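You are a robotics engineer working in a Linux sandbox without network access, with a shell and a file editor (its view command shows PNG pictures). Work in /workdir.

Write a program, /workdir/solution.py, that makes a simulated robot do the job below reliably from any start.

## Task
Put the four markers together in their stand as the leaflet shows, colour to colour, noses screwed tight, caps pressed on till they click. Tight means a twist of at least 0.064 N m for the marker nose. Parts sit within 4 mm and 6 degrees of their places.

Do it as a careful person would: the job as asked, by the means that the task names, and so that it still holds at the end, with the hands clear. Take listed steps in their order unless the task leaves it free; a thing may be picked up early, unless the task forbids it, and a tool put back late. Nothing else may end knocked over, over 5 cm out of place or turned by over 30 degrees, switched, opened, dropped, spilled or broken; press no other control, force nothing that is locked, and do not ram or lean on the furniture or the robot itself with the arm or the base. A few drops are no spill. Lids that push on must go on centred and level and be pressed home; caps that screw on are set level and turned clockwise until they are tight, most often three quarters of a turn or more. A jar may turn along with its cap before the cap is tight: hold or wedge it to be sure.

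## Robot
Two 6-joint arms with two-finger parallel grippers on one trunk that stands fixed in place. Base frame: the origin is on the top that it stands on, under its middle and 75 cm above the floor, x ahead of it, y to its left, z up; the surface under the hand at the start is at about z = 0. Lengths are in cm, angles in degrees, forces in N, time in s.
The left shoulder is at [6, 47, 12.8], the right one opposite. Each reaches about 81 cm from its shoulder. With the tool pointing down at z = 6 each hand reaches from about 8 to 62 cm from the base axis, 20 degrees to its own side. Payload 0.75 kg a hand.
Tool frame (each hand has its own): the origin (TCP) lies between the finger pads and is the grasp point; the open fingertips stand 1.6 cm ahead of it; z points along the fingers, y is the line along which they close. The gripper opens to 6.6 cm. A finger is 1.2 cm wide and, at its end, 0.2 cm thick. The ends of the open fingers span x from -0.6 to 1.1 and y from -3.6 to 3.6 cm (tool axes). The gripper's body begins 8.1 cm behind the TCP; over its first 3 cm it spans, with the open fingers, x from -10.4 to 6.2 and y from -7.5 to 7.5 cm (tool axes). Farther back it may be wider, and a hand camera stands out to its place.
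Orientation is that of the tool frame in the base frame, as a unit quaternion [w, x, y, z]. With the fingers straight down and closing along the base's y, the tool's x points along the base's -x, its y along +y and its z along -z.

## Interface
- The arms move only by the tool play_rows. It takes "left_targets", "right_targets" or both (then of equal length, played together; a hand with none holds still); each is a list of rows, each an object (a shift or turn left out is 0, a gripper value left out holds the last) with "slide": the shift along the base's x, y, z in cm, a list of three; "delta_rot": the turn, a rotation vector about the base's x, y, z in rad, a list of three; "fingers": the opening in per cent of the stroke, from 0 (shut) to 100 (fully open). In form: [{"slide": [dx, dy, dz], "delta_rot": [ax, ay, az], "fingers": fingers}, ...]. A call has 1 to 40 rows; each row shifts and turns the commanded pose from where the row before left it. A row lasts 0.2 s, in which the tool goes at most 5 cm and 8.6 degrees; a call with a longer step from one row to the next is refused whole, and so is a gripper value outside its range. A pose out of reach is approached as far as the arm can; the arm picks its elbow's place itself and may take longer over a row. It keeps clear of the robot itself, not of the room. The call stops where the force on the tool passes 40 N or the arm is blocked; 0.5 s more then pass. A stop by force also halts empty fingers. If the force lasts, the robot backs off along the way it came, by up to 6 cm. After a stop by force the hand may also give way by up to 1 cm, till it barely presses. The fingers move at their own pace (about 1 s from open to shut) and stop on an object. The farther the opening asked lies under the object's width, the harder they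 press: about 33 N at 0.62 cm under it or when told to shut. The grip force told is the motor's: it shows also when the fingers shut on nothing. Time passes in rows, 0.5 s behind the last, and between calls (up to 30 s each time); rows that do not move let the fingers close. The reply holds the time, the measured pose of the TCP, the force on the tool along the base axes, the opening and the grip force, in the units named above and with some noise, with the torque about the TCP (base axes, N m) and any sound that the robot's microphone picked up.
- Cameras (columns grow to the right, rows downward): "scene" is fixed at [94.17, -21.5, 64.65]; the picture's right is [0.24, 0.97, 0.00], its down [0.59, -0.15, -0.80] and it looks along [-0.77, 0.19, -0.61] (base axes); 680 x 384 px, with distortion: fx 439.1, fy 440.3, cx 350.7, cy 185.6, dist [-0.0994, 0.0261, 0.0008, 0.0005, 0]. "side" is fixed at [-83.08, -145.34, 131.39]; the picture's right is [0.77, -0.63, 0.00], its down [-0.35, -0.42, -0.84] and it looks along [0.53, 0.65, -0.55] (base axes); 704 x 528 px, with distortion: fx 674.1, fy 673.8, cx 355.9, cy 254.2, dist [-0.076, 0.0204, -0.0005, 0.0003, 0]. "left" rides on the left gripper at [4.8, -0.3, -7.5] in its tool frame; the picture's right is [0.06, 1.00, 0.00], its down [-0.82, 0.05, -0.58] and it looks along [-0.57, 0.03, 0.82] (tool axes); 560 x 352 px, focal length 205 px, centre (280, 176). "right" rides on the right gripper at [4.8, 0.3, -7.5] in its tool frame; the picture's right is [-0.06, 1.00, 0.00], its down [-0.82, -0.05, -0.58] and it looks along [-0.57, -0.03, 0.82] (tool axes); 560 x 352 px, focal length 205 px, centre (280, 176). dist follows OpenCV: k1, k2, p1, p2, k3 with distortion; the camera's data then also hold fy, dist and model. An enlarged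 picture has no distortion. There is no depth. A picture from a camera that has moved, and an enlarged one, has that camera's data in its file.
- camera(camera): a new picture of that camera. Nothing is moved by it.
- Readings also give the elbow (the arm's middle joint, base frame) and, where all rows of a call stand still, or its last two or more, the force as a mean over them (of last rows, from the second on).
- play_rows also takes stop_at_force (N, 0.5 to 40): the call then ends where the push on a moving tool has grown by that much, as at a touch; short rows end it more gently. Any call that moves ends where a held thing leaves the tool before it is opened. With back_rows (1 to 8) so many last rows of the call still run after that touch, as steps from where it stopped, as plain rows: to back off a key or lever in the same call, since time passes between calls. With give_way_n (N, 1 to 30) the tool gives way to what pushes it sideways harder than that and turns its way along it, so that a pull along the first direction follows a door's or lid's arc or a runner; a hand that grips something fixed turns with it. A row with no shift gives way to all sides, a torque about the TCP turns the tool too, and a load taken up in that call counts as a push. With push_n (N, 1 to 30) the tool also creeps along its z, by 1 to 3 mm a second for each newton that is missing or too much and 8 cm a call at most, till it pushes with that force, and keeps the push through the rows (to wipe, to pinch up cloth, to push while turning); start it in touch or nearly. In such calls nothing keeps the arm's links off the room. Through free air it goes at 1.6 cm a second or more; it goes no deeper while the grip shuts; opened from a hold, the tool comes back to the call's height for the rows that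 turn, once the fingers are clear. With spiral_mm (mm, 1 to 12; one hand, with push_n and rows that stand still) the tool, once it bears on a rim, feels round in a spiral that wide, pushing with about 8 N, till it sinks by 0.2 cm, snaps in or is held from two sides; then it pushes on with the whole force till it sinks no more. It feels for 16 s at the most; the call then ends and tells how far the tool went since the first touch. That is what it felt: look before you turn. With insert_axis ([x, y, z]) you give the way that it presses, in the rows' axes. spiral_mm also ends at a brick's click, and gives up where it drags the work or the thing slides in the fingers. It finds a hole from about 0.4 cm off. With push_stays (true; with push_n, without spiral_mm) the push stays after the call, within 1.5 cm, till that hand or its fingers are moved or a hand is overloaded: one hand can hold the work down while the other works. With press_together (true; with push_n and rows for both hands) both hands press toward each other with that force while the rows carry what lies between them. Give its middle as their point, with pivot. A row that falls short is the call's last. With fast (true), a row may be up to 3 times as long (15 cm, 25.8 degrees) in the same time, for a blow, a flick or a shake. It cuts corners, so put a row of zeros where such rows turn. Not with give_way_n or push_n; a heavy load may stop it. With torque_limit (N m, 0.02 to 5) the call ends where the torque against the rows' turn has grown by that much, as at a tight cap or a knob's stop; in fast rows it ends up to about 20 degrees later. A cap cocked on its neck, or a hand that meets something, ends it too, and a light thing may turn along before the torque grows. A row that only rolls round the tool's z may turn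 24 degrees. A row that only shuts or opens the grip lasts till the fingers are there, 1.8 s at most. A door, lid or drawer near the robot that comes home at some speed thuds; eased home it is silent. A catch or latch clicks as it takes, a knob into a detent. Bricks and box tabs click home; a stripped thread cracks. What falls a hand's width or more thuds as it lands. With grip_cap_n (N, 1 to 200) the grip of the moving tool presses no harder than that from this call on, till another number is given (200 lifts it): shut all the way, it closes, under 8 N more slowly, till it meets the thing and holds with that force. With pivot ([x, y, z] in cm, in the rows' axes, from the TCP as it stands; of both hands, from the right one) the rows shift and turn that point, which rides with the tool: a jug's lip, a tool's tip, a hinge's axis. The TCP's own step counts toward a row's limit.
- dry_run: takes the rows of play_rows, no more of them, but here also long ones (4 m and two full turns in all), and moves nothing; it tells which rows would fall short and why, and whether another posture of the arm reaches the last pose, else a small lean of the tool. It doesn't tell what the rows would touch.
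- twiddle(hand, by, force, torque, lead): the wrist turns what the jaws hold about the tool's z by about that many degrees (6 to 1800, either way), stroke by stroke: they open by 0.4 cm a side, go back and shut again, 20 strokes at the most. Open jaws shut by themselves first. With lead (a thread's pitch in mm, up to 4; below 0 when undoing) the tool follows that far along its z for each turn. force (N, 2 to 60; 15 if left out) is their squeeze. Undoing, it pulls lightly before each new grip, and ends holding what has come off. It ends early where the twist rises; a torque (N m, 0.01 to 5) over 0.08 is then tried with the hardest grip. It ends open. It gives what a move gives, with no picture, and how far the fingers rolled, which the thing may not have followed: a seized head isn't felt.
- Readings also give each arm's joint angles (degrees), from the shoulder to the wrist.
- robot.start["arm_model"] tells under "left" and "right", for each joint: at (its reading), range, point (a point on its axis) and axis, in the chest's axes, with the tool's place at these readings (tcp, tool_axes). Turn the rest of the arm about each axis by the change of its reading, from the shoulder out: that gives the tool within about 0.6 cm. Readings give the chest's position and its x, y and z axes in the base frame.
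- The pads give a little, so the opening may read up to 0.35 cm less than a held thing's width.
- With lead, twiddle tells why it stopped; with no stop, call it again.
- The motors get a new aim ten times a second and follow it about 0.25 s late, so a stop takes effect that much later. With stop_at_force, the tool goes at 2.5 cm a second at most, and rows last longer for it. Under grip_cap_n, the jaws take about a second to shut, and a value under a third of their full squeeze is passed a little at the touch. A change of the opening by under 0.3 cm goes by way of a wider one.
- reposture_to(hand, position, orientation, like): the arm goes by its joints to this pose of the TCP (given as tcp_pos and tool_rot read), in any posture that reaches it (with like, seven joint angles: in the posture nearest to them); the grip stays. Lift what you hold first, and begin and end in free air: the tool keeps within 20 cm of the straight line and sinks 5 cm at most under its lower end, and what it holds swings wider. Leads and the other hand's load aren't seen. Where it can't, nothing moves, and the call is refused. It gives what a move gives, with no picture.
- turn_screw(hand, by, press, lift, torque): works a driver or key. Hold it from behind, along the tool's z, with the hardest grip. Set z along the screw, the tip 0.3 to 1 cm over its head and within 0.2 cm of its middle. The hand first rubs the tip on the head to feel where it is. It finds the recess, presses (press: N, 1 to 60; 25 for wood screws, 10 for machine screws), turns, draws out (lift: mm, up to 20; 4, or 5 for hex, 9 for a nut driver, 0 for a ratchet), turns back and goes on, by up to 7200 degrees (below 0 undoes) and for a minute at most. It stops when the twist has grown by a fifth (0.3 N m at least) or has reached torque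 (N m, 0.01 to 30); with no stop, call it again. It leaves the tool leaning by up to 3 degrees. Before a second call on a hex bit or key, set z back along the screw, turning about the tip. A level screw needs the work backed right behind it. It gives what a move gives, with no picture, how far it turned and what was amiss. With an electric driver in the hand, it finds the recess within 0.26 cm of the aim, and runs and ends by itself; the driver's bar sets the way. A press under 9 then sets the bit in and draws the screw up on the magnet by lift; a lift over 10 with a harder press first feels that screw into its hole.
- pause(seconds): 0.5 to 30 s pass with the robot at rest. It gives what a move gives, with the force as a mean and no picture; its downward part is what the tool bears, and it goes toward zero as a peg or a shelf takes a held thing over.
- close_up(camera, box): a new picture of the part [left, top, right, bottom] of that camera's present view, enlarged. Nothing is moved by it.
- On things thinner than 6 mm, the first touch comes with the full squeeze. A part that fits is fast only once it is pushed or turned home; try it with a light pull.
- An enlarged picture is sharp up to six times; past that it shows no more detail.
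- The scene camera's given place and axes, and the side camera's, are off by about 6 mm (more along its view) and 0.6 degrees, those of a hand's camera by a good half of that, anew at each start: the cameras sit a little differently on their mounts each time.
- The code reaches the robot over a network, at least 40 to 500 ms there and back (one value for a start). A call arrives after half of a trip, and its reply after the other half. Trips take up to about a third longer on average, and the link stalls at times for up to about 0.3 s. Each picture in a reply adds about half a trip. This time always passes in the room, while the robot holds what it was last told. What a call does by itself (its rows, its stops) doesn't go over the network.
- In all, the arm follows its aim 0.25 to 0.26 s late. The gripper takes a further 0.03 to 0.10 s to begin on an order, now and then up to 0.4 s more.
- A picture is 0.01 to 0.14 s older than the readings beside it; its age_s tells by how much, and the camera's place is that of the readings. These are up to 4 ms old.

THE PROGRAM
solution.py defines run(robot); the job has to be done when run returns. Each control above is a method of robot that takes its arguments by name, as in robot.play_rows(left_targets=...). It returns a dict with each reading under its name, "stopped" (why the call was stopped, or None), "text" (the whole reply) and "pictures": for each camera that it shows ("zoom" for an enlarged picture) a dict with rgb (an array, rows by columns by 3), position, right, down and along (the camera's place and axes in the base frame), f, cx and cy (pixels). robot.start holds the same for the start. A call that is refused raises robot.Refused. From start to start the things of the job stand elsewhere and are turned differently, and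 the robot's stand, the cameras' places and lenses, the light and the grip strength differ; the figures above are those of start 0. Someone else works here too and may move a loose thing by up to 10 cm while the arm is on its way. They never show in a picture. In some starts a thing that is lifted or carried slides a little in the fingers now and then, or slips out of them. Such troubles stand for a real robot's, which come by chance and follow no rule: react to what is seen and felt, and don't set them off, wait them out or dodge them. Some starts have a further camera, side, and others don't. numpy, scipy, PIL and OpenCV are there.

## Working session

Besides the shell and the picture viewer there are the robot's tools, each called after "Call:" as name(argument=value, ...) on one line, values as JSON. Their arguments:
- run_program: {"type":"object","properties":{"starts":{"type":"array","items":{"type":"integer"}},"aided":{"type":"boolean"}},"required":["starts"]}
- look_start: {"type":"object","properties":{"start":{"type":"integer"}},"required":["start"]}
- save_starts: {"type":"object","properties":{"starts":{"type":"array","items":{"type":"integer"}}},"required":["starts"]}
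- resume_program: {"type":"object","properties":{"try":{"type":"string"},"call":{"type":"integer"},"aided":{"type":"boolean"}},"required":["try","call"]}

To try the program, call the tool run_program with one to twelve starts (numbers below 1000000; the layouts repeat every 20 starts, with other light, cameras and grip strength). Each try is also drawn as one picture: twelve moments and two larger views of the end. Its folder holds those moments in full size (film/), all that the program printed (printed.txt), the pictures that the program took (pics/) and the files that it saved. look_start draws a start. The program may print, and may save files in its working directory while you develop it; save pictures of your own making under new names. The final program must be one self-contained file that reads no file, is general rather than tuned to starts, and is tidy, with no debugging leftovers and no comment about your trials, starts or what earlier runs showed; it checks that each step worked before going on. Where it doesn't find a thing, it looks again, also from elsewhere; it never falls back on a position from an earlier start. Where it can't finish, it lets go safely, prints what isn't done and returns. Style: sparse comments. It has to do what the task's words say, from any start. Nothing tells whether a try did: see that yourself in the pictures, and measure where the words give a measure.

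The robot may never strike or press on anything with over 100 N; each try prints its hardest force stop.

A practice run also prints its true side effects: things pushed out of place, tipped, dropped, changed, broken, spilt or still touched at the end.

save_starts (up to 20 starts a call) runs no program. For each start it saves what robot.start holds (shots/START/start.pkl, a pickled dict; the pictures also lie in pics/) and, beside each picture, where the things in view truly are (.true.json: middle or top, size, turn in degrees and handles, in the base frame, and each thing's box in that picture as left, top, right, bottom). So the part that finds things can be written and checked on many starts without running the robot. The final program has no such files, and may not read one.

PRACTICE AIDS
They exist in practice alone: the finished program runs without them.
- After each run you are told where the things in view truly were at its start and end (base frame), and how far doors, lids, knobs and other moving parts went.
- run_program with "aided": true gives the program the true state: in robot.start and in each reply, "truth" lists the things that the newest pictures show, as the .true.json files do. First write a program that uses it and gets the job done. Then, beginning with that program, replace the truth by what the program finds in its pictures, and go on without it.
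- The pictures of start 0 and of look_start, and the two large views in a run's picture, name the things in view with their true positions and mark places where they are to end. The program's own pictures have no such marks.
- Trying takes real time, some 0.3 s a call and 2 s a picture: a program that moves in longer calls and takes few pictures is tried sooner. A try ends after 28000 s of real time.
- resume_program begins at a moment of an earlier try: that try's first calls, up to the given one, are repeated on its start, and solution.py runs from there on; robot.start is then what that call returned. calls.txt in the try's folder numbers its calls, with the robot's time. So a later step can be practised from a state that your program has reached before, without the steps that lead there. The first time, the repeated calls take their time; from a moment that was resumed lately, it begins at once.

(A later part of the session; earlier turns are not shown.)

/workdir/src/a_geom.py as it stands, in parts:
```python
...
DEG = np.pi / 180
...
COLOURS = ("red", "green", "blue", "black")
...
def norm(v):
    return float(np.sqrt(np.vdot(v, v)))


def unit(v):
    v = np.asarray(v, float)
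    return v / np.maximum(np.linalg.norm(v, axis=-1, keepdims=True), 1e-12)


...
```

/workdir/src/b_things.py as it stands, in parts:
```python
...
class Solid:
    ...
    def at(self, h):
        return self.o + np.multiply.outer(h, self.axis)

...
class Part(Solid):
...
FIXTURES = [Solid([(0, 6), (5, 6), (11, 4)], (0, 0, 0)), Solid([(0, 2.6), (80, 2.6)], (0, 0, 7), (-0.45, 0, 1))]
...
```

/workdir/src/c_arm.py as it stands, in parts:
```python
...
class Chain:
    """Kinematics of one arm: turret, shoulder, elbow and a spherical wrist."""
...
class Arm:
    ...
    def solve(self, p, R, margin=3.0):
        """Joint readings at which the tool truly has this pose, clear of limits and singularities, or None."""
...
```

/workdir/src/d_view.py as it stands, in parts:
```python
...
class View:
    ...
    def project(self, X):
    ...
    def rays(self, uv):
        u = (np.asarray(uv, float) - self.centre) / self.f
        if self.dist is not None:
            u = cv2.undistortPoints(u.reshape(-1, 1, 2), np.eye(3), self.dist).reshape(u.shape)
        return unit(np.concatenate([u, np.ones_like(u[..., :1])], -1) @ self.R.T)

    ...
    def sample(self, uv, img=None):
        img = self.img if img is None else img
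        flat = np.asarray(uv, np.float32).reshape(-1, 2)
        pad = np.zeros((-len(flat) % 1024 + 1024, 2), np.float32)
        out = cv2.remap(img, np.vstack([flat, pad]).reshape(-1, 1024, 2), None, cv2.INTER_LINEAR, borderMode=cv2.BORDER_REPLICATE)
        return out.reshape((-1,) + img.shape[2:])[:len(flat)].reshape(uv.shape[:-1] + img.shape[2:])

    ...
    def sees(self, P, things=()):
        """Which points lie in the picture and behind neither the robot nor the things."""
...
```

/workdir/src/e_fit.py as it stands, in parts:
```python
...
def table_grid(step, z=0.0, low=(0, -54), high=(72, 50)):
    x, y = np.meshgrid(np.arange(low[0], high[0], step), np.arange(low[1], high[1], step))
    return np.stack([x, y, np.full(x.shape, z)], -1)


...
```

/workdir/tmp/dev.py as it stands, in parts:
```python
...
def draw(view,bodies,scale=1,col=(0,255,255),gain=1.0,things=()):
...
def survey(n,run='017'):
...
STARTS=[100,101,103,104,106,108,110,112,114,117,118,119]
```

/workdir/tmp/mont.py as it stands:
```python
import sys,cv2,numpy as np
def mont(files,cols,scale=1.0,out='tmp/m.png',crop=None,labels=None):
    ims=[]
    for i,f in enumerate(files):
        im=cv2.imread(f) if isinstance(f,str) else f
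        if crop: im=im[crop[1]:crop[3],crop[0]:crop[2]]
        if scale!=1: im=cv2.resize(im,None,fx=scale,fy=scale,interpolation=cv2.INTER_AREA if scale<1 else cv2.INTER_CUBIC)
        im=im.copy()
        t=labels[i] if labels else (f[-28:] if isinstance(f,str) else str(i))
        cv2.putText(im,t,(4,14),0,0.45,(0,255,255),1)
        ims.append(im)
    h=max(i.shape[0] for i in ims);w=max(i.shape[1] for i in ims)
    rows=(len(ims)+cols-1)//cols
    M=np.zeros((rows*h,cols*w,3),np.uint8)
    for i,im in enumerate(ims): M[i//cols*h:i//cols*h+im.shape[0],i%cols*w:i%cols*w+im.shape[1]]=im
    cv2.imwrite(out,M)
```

View /workdir/tmp/m0.png

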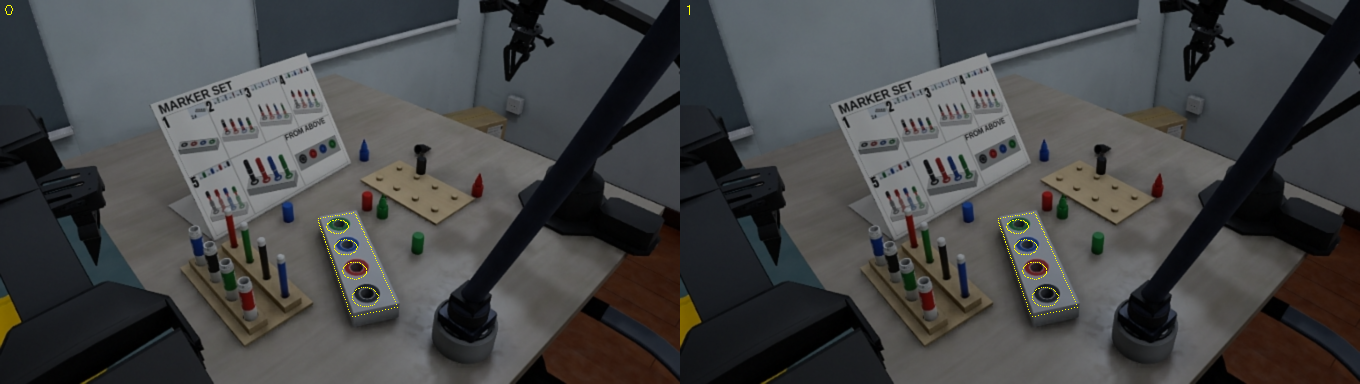

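View /workdir/tmp/m.png

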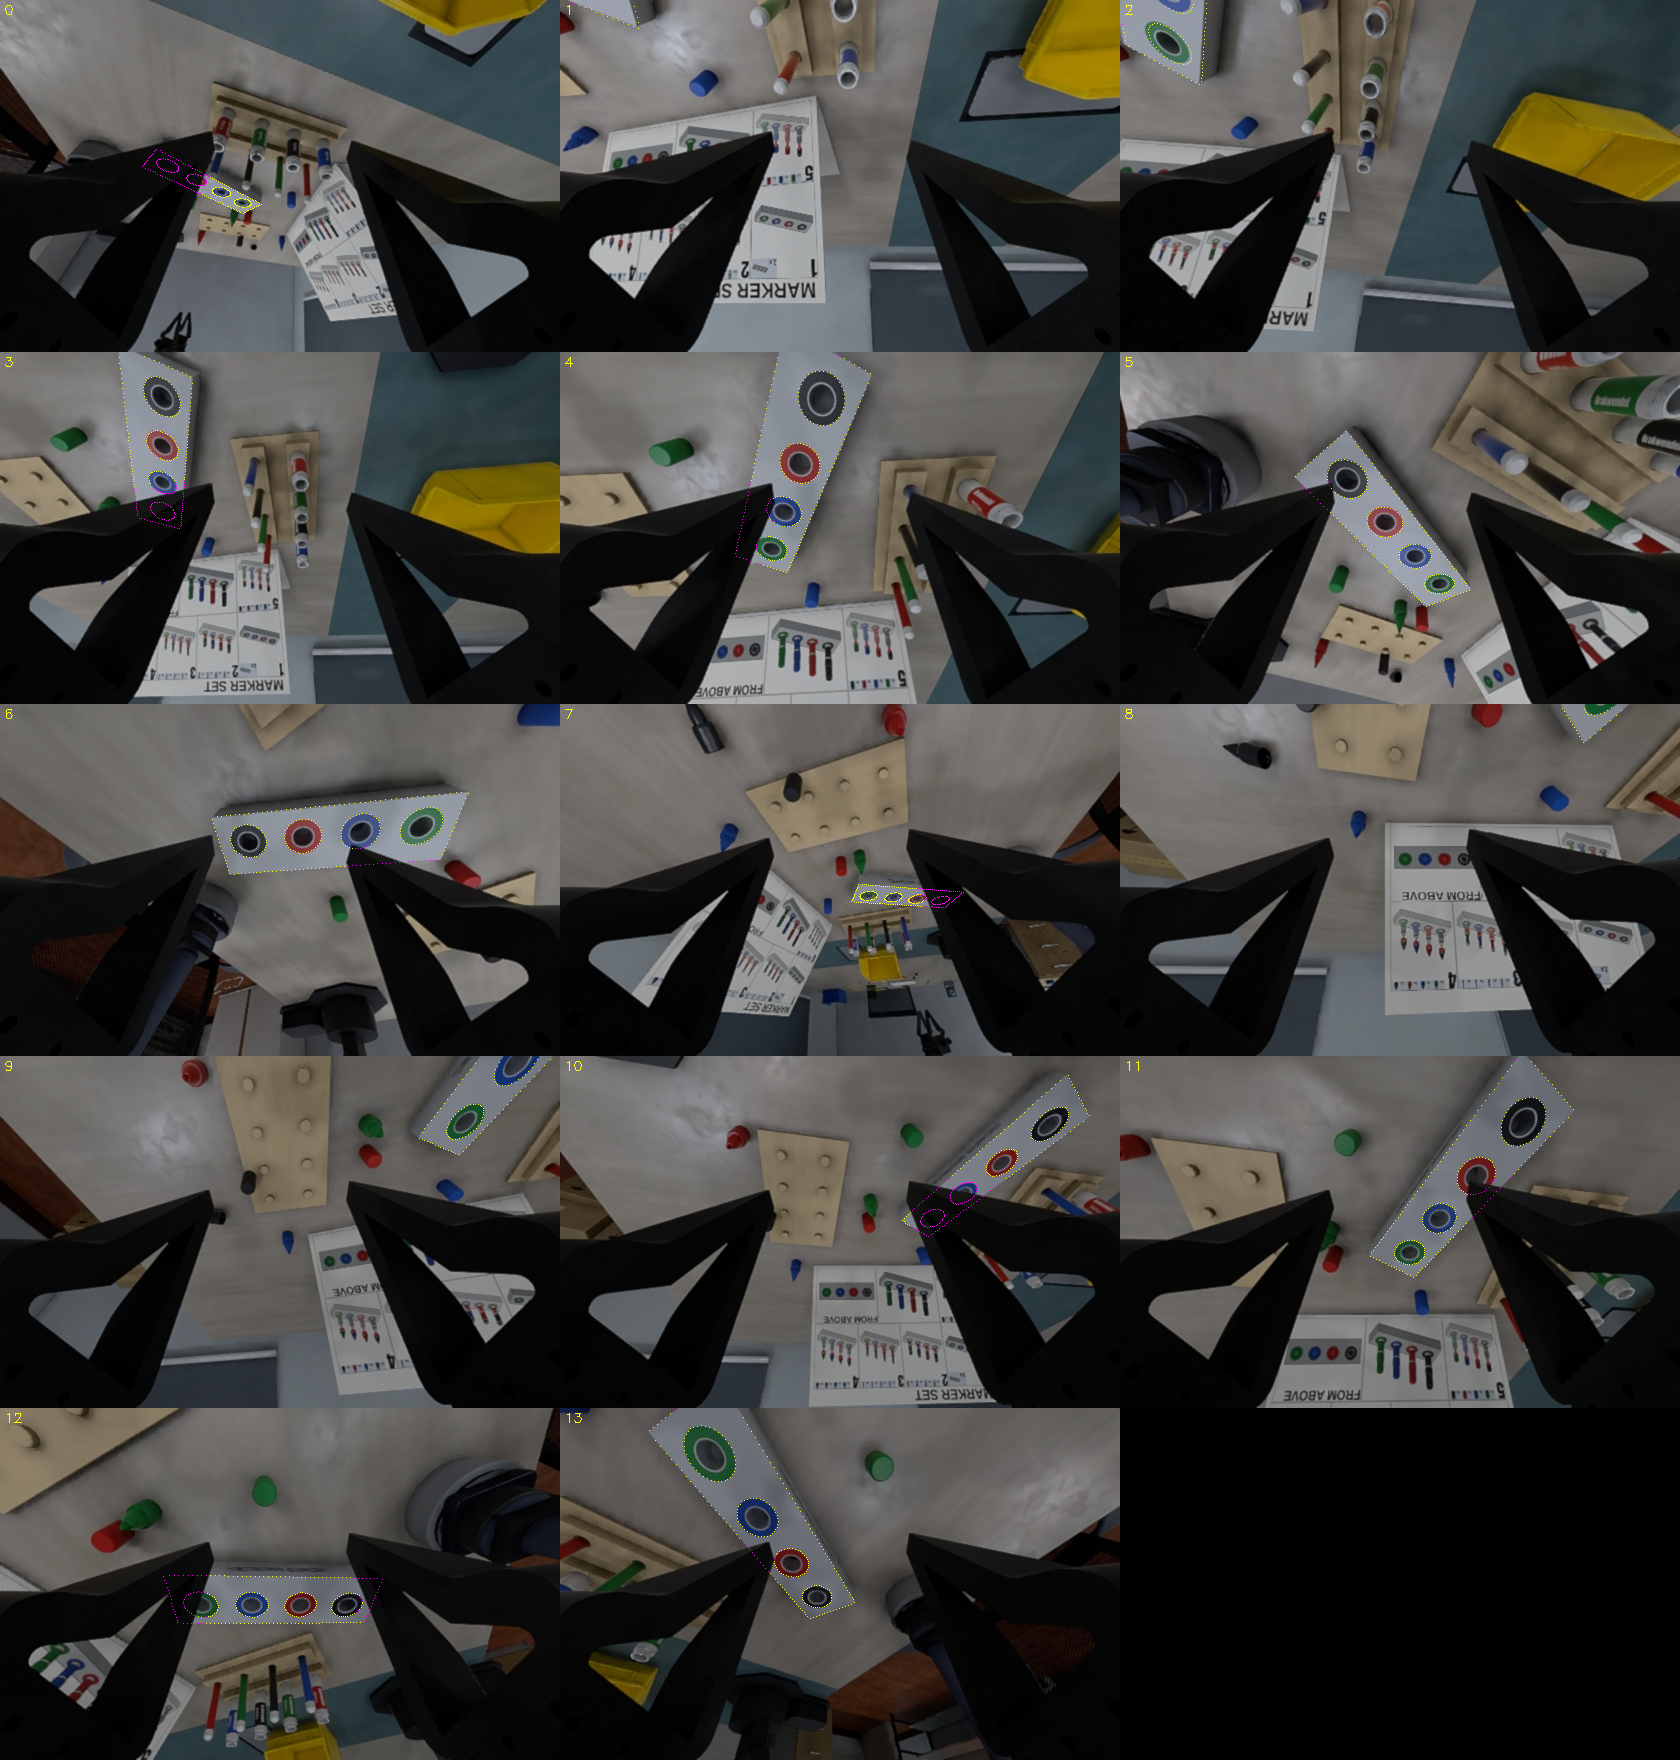

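```bash
cd /workdir/tmp && python3 - <<'E'
from dev import *
A=[];B=[]
for n in STARTS:
    j,V=survey(n);A.append(draw(V[0],[]));B.append(draw(V[12],[]))
    st=j.stand
    out=[]
    for v in V:
        P=np.array([st.o+st.R@[x,-3,0] for x in np.linspace(-12,12,20)]);m=v.sees(P)
        out.append(np.median(v.sample(v.project(P[m])),0).round().astype(int).tolist() if m.sum()>4 else None)
    print(n,out[0],out[5:9],out[13:])
mont(A,3,.9,'m0.png',labels=[str(n) for n in STARTS]);mont(B,4,.8,'m.png',labels=[str(n) for n in STARTS])
E
```

```text
100 [132, 137, 148] [[177, 185, 193], [164, 170, 178], [167, 173, 187], [161, 168, 175]] [[133, 138, 141], [124, 128, 131], [126, 130, 135]]
101 [123, 129, 138] [[151, 158, 169], [139, 146, 155], [157, 163, 174], [138, 143, 153]] [[113, 118, 125], [114, 119, 126], [106, 110, 117]]
103 [121, 114, 112] [[148, 138, 132], [142, 133, 127], [147, 143, 142], [147, 149, 150]] [[119, 116, 116], [117, 114, 112], [113, 110, 110]]
104 [133, 134, 137] [[154, 154, 160], [144, 143, 149], [149, 149, 153], [138, 138, 143]] [[103, 101, 105], [113, 113, 115], [97, 96, 99]]
106 [138, 141, 141] [[175, 189, 194], [157, 169, 175], [156, 169, 176], [152, 163, 169]] [[132, 134, 135], [144, 147, 146], [136, 139, 140]]
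108 [107, 118, 124] [[136, 144, 150], [144, 154, 158], [141, 148, 154], [147, 155, 162]] [[91, 99, 104], [104, 111, 118], [92, 99, 105]]
110 [132, 138, 149] [[164, 175, 194], [176, 187, 207], [156, 165, 185], [147, 155, 170]] [[140, 144, 149], [150, 155, 160], [159, 163, 167]]
112 [111, 112, 108] [[132, 139, 140], [122, 128, 130], [140, 146, 147], [126, 138, 145]] [[122, 123, 124], [120, 120, 118], [117, 117, 116]]
114 [118, 128, 141] [[150, 164, 181], [122, 135, 149], [142, 155, 172], [128, 140, 154]] [[123, 131, 143], [117, 125, 137], [109, 116, 127]]
117 [154, 151, 150] [[157, 159, 167], [165, 167, 173], [167, 170, 180], [163, 167, 174]] [[127, 125, 126], [133, 132, 133], [121, 120, 123]]
118 [130, 135, 143] [[137, 154, 171], [127, 141, 157], [130, 142, 156], [132, 147, 162]] [[114, 115, 119], [127, 128, 132], [114, 115, 117]]
119 [132, 127, 127] [[176, 155, 149], [160, 141, 134], [174, 159, 156], [152, 139, 137]] [[117, 118, 122], [127, 130, 134], [120, 123, 128]]
```

View /workdir/tmp/m0.png

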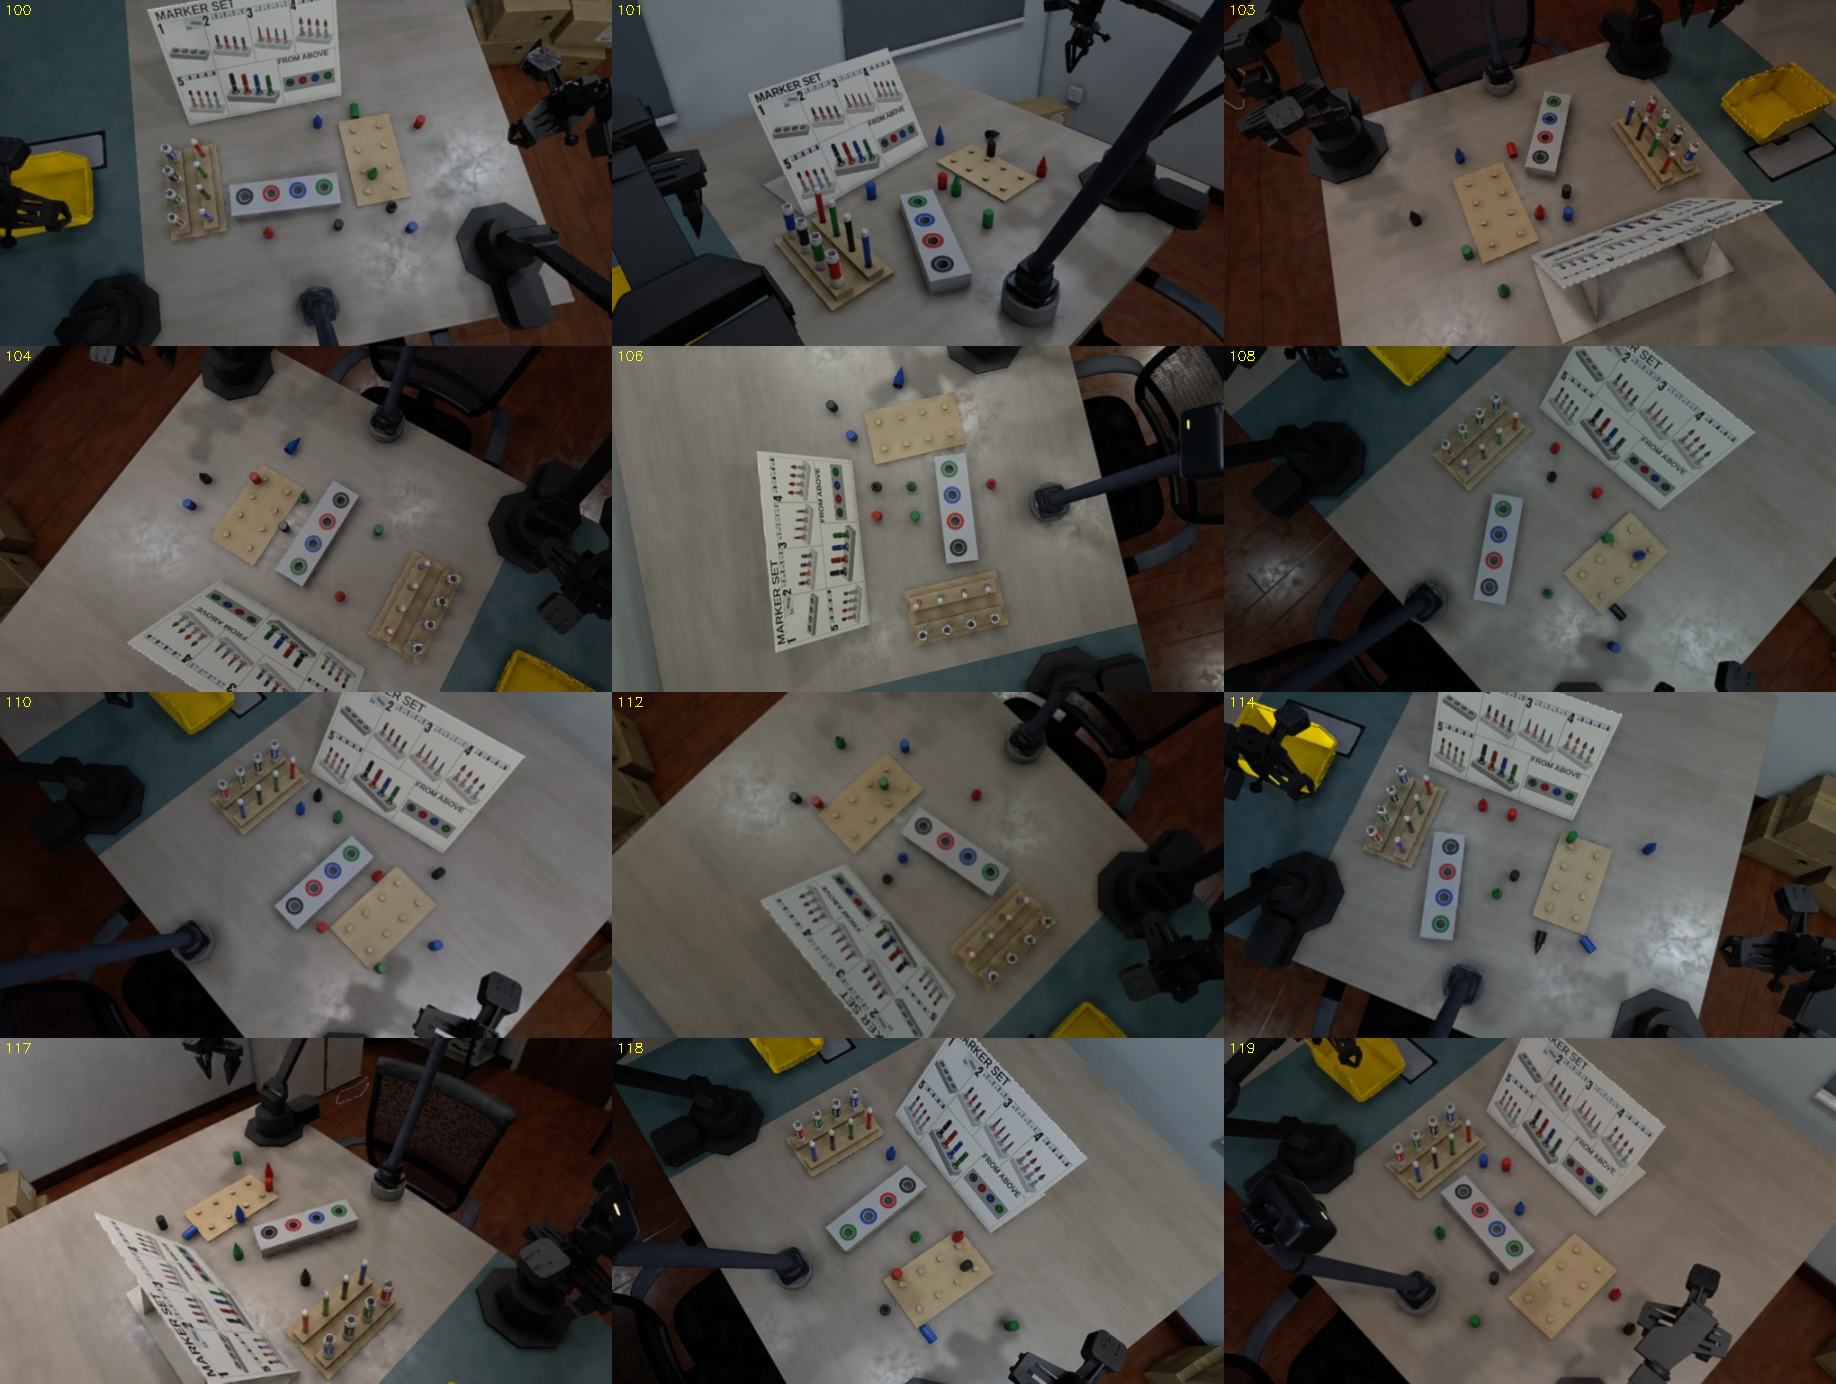

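View /workdir/tmp/m.png

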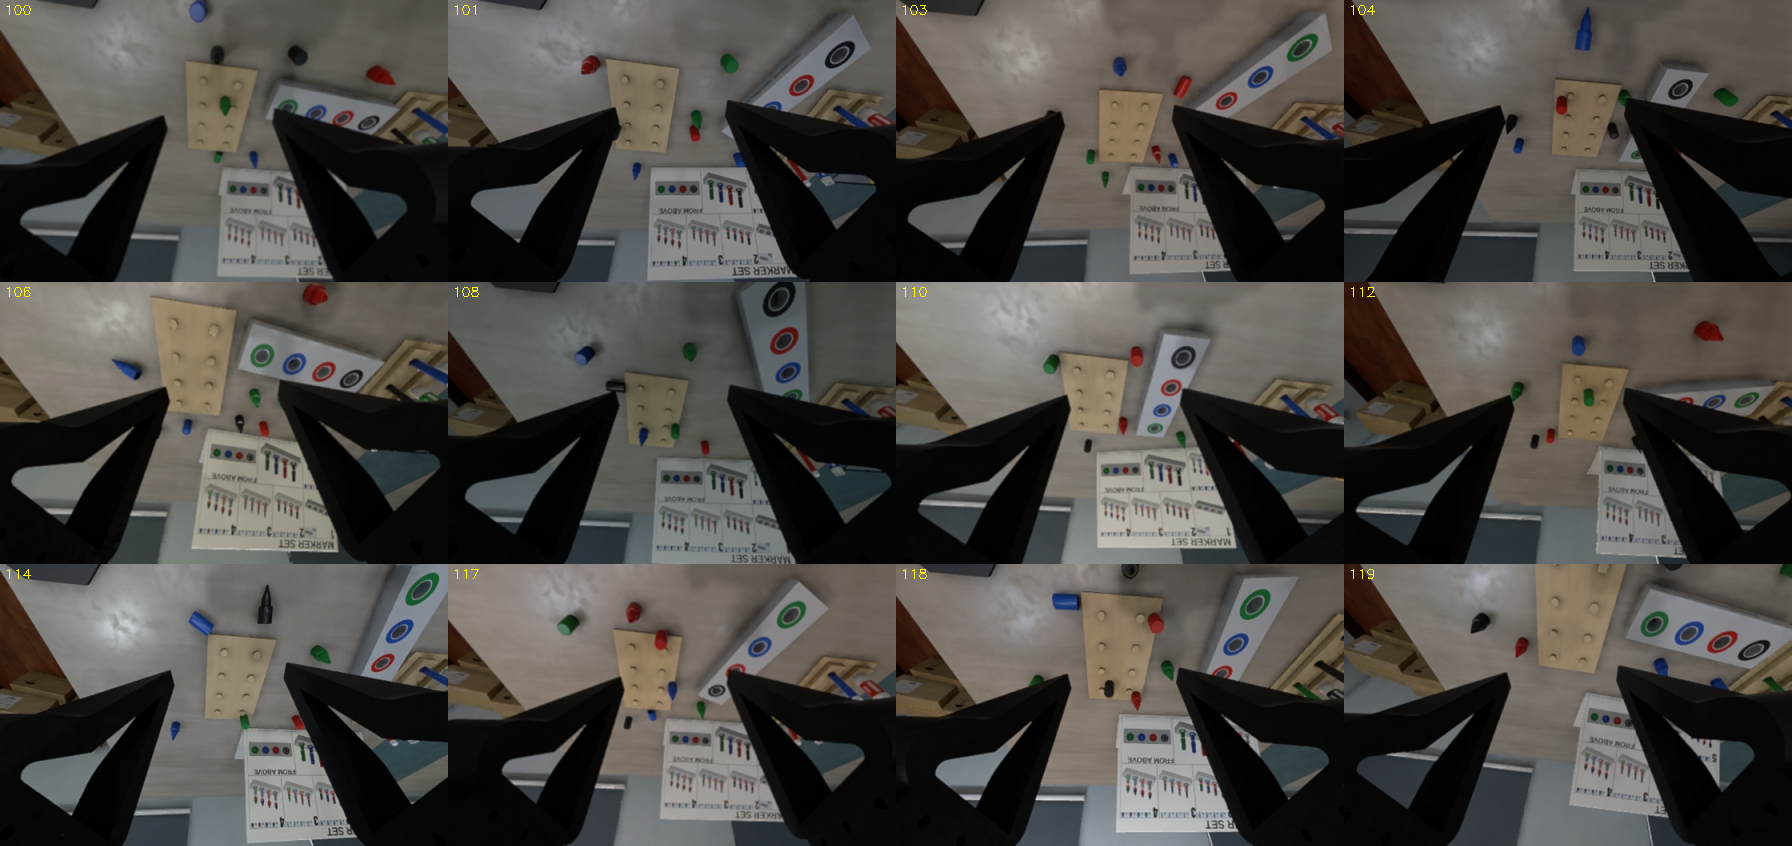

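```bash
cd /workdir/tmp && python3 - <<'E'
from dev import *
NAME={'marker barrel':'barrel','ink cartridge':'cartridge','marker nose':'nose','nib cap':'cap'}
S={c:[] for c in list(COLOURS)+['table','wood','stand']};M=[]
for n in STARTS:
    j,V=survey(n);st=j.stand
    t=[t for t in j.truth if 'stand' in t['name']][0];sh=np.r_[st.o[:2]-t['centre'][:2],0]
    parts=[Part(NAME[t['name']],'',np.r_[t['centre'][:2],t['foot_top_z'][0]]+sh) for t in j.truth if t['name'] in NAME and not t['tilt']]
    G=table_grid(2,0,(10,-38),(46,14)).reshape(-1,3)
    ref={}
    for cam in('scene','left','right'):
        X=np.vstack([v.sample(v.project(G[v.sees(G,FIXTURES+[st])])) for v in V if v.camera==cam and v.sees(G,FIXTURES+[st]).any()]);ref[cam]=np.median(X,0)
    for p in parts:
        P=p.at(np.linspace(*{'barrel':(4.5,6),'cartridge':(3,8),'nose':(.8,3),'cap':(.8,3.2)}[p.kind],5));X=[]
        for v in V[1:]:
            m=v.sees(P,FIXTURES+[st]+[q for q in parts if q is not p])
            if p.kind in('barrel','cartridge') and unit(v.C-P[0])[2]>.85: continue
            if m.any(): X.append(v.sample(v.project(P[m]))/ref[v.camera])
        X=np.vstack(X);c=np.median(X,0);k=3 if c.max()/c.min()<1.5 else c.argmax()
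        S[COLOURS[k]].append(X)
    acc=[]
    T=table_grid(.25,.8,(5,-50),(65,45));Tf=T.reshape(-1,3)
    for v in V[1:]:
        m=v.sees(Tf,FIXTURES+[st]);x=v.sample(v.project(Tf))/ref[v.camera];x[~m]=np.nan;acc.append(x)
    import warnings;warnings.simplefilter('ignore')
    med=np.nan_to_num(np.nanmedian(acc,0)).reshape(T.shape);M.append(np.clip(med[::-1,:,::-1]*130,0,255).astype(np.uint8))
    w=np.log((med[...,0]+.05)/(med[...,2]+.05));S['wood'].append(med[w>.2]);S['table'].append(med[(w<.2)&(med.min(-1)>0)][::20])
for c,X in S.items():
    if not X: continue
    X=np.vstack(X);mx=X.max(1);f=[(X[:,k]-np.delete(X,k,1).max(1))/(mx+.1) for k in range(3)]
    pc=lambda a:np.percentile(a,[2,10,25,50,75,90,98])
    print(c,len(X),'max',pc(mx),'sat',pc((mx-X.min(1))/(mx+.1)));print('   ',*[pc(a) for a in f])
mont(M,6,1.2,'m.png',labels=[str(n) for n in STARTS])
E
```

```text
red 1512 max [0.15 0.49 0.63 0.75 0.88 1.05 1.25] sat [0.13 0.38 0.63 0.73 0.76 0.78 0.81]
    [0.03 0.27 0.6  0.69 0.73 0.75 0.78] [-0.78 -0.75 -0.73 -0.69 -0.61 -0.32 -0.07] [-0.81 -0.78 -0.76 -0.73 -0.62 -0.35 -0.07]
green 975 max [0.3  0.37 0.43 0.51 0.6  0.67 0.8 ] sat [0.19 0.38 0.5  0.56 0.63 0.68 0.72]
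    [-0.72 -0.68 -0.63 -0.56 -0.45 -0.34 -0.18] [0.14 0.29 0.4  0.46 0.5  0.53 0.56] [-0.56 -0.54 -0.51 -0.48 -0.42 -0.31 -0.14]
blue 1294 max [0.43 0.54 0.64 0.78 0.93 1.07 1.36] sat [0.28 0.42 0.59 0.69 0.73 0.76 0.8 ]
    [-0.8  -0.76 -0.73 -0.69 -0.59 -0.42 -0.27] [-0.58 -0.56 -0.53 -0.51 -0.45 -0.34 -0.22] [0.22 0.33 0.45 0.51 0.53 0.56 0.58]
black 1278 max [0.08 0.11 0.13 0.17 0.29 0.52 0.86] sat [0.01 0.02 0.05 0.09 0.16 0.22 0.38]
    [-0.34 -0.17 -0.09 -0.01  0.04  0.08  0.13] [-0.16 -0.12 -0.08 -0.05 -0.02  0.    0.2 ] [-0.35 -0.2  -0.1  -0.01  0.05  0.1   0.14]
table 46294 max [0.6  0.75 0.91 1.01 1.12 1.23 1.42] sat [0.01 0.01 0.02 0.04 0.07 0.16 0.34]
    [-0.34 -0.13 -0.05 -0.03 -0.01  0.01  0.06] [-0.13 -0.07 -0.05 -0.03 -0.02 -0.01  0.01] [-0.16 -0.03  0.01  0.02  0.04  0.07  0.12]
wood 78781 max [0.58 0.7  0.8  0.94 1.23 1.29 1.35] sat [0.17 0.18 0.18 0.2  0.23 0.29 0.65]
    [0.03 0.06 0.06 0.07 0.09 0.12 0.62] [-0.62 -0.12 -0.09 -0.07 -0.06 -0.06 -0.03] [-0.65 -0.29 -0.23 -0.2  -0.18 -0.18 -0.17]
```

View /workdir/tmp/m.png

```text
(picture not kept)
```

```bash
cd /workdir/tmp && python3 - <<'E'
from dev import *
j,V=survey(101)
def tri(obs):
    A=np.zeros((3,3));b=np.zeros(3)
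    for i,uv in obs:
        d=V[i].rays(np.array([uv],float))[0];M=np.eye(3)-np.outer(d,d);A+=M;b+=M@V[i].C
    return np.linalg.solve(A,b)
A=tri([(3,(257,96)),(10,(492,121))]);B=tri([(3,(52,132)),(10,(265,119))]);Cc=tri([(10,(265,310)),(0,(307,54)),(12,(250,349))]);D=tri([(3,(264,303)),(0,(152,104))])
print(A,B,Cc,D,norm(A-B),norm(Cc-D),norm(Cc-B),norm(D-A),np.arccos(unit(Cc-B)[2])/DEG,np.arccos(unit(D-A)[2])/DEG)
E
python3 - <<'E'
import pickle,numpy as np
s=pickle.load(open('/workdir/shots/0/start.pkl','rb'))
print(s['arm_model']['left']['range'],s['arm_model']['right']['range'])
import sys;sys.path.insert(0,'/workdir/tmp')
from dev import *
c=Chain(s,'left');print(c.upper,c.fore,c.hand,c.crank/DEG,c.base)
E
```

```text
[48.61 18.78  0.75] [ 53.33 -22.81   0.68] [ 67.07 -21.22  26.67] [62.57 20.06 26.81] 41.85735335563331 41.522180800342376 29.44411215089845 29.59193570756538 28.01097000921751 28.277005822645567
[[-175.0, 175.0], [-104.0, 70.0], [0.0, 0.0], [2.0, 178.0], [-175.0, 175.0], [-105.0, 126.0], [-175.0, 175.0]] [[-175.0, 175.0], [-104.0, 70.0], [0.0, 0.0], [2.0, 178.0], [-175.0, 175.0], [-105.0, 126.0], [-175.0, 175.0]]
30.58675039947853 30.0 20.0 11.219753989615997 [ 6.  47.  12.8]
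```

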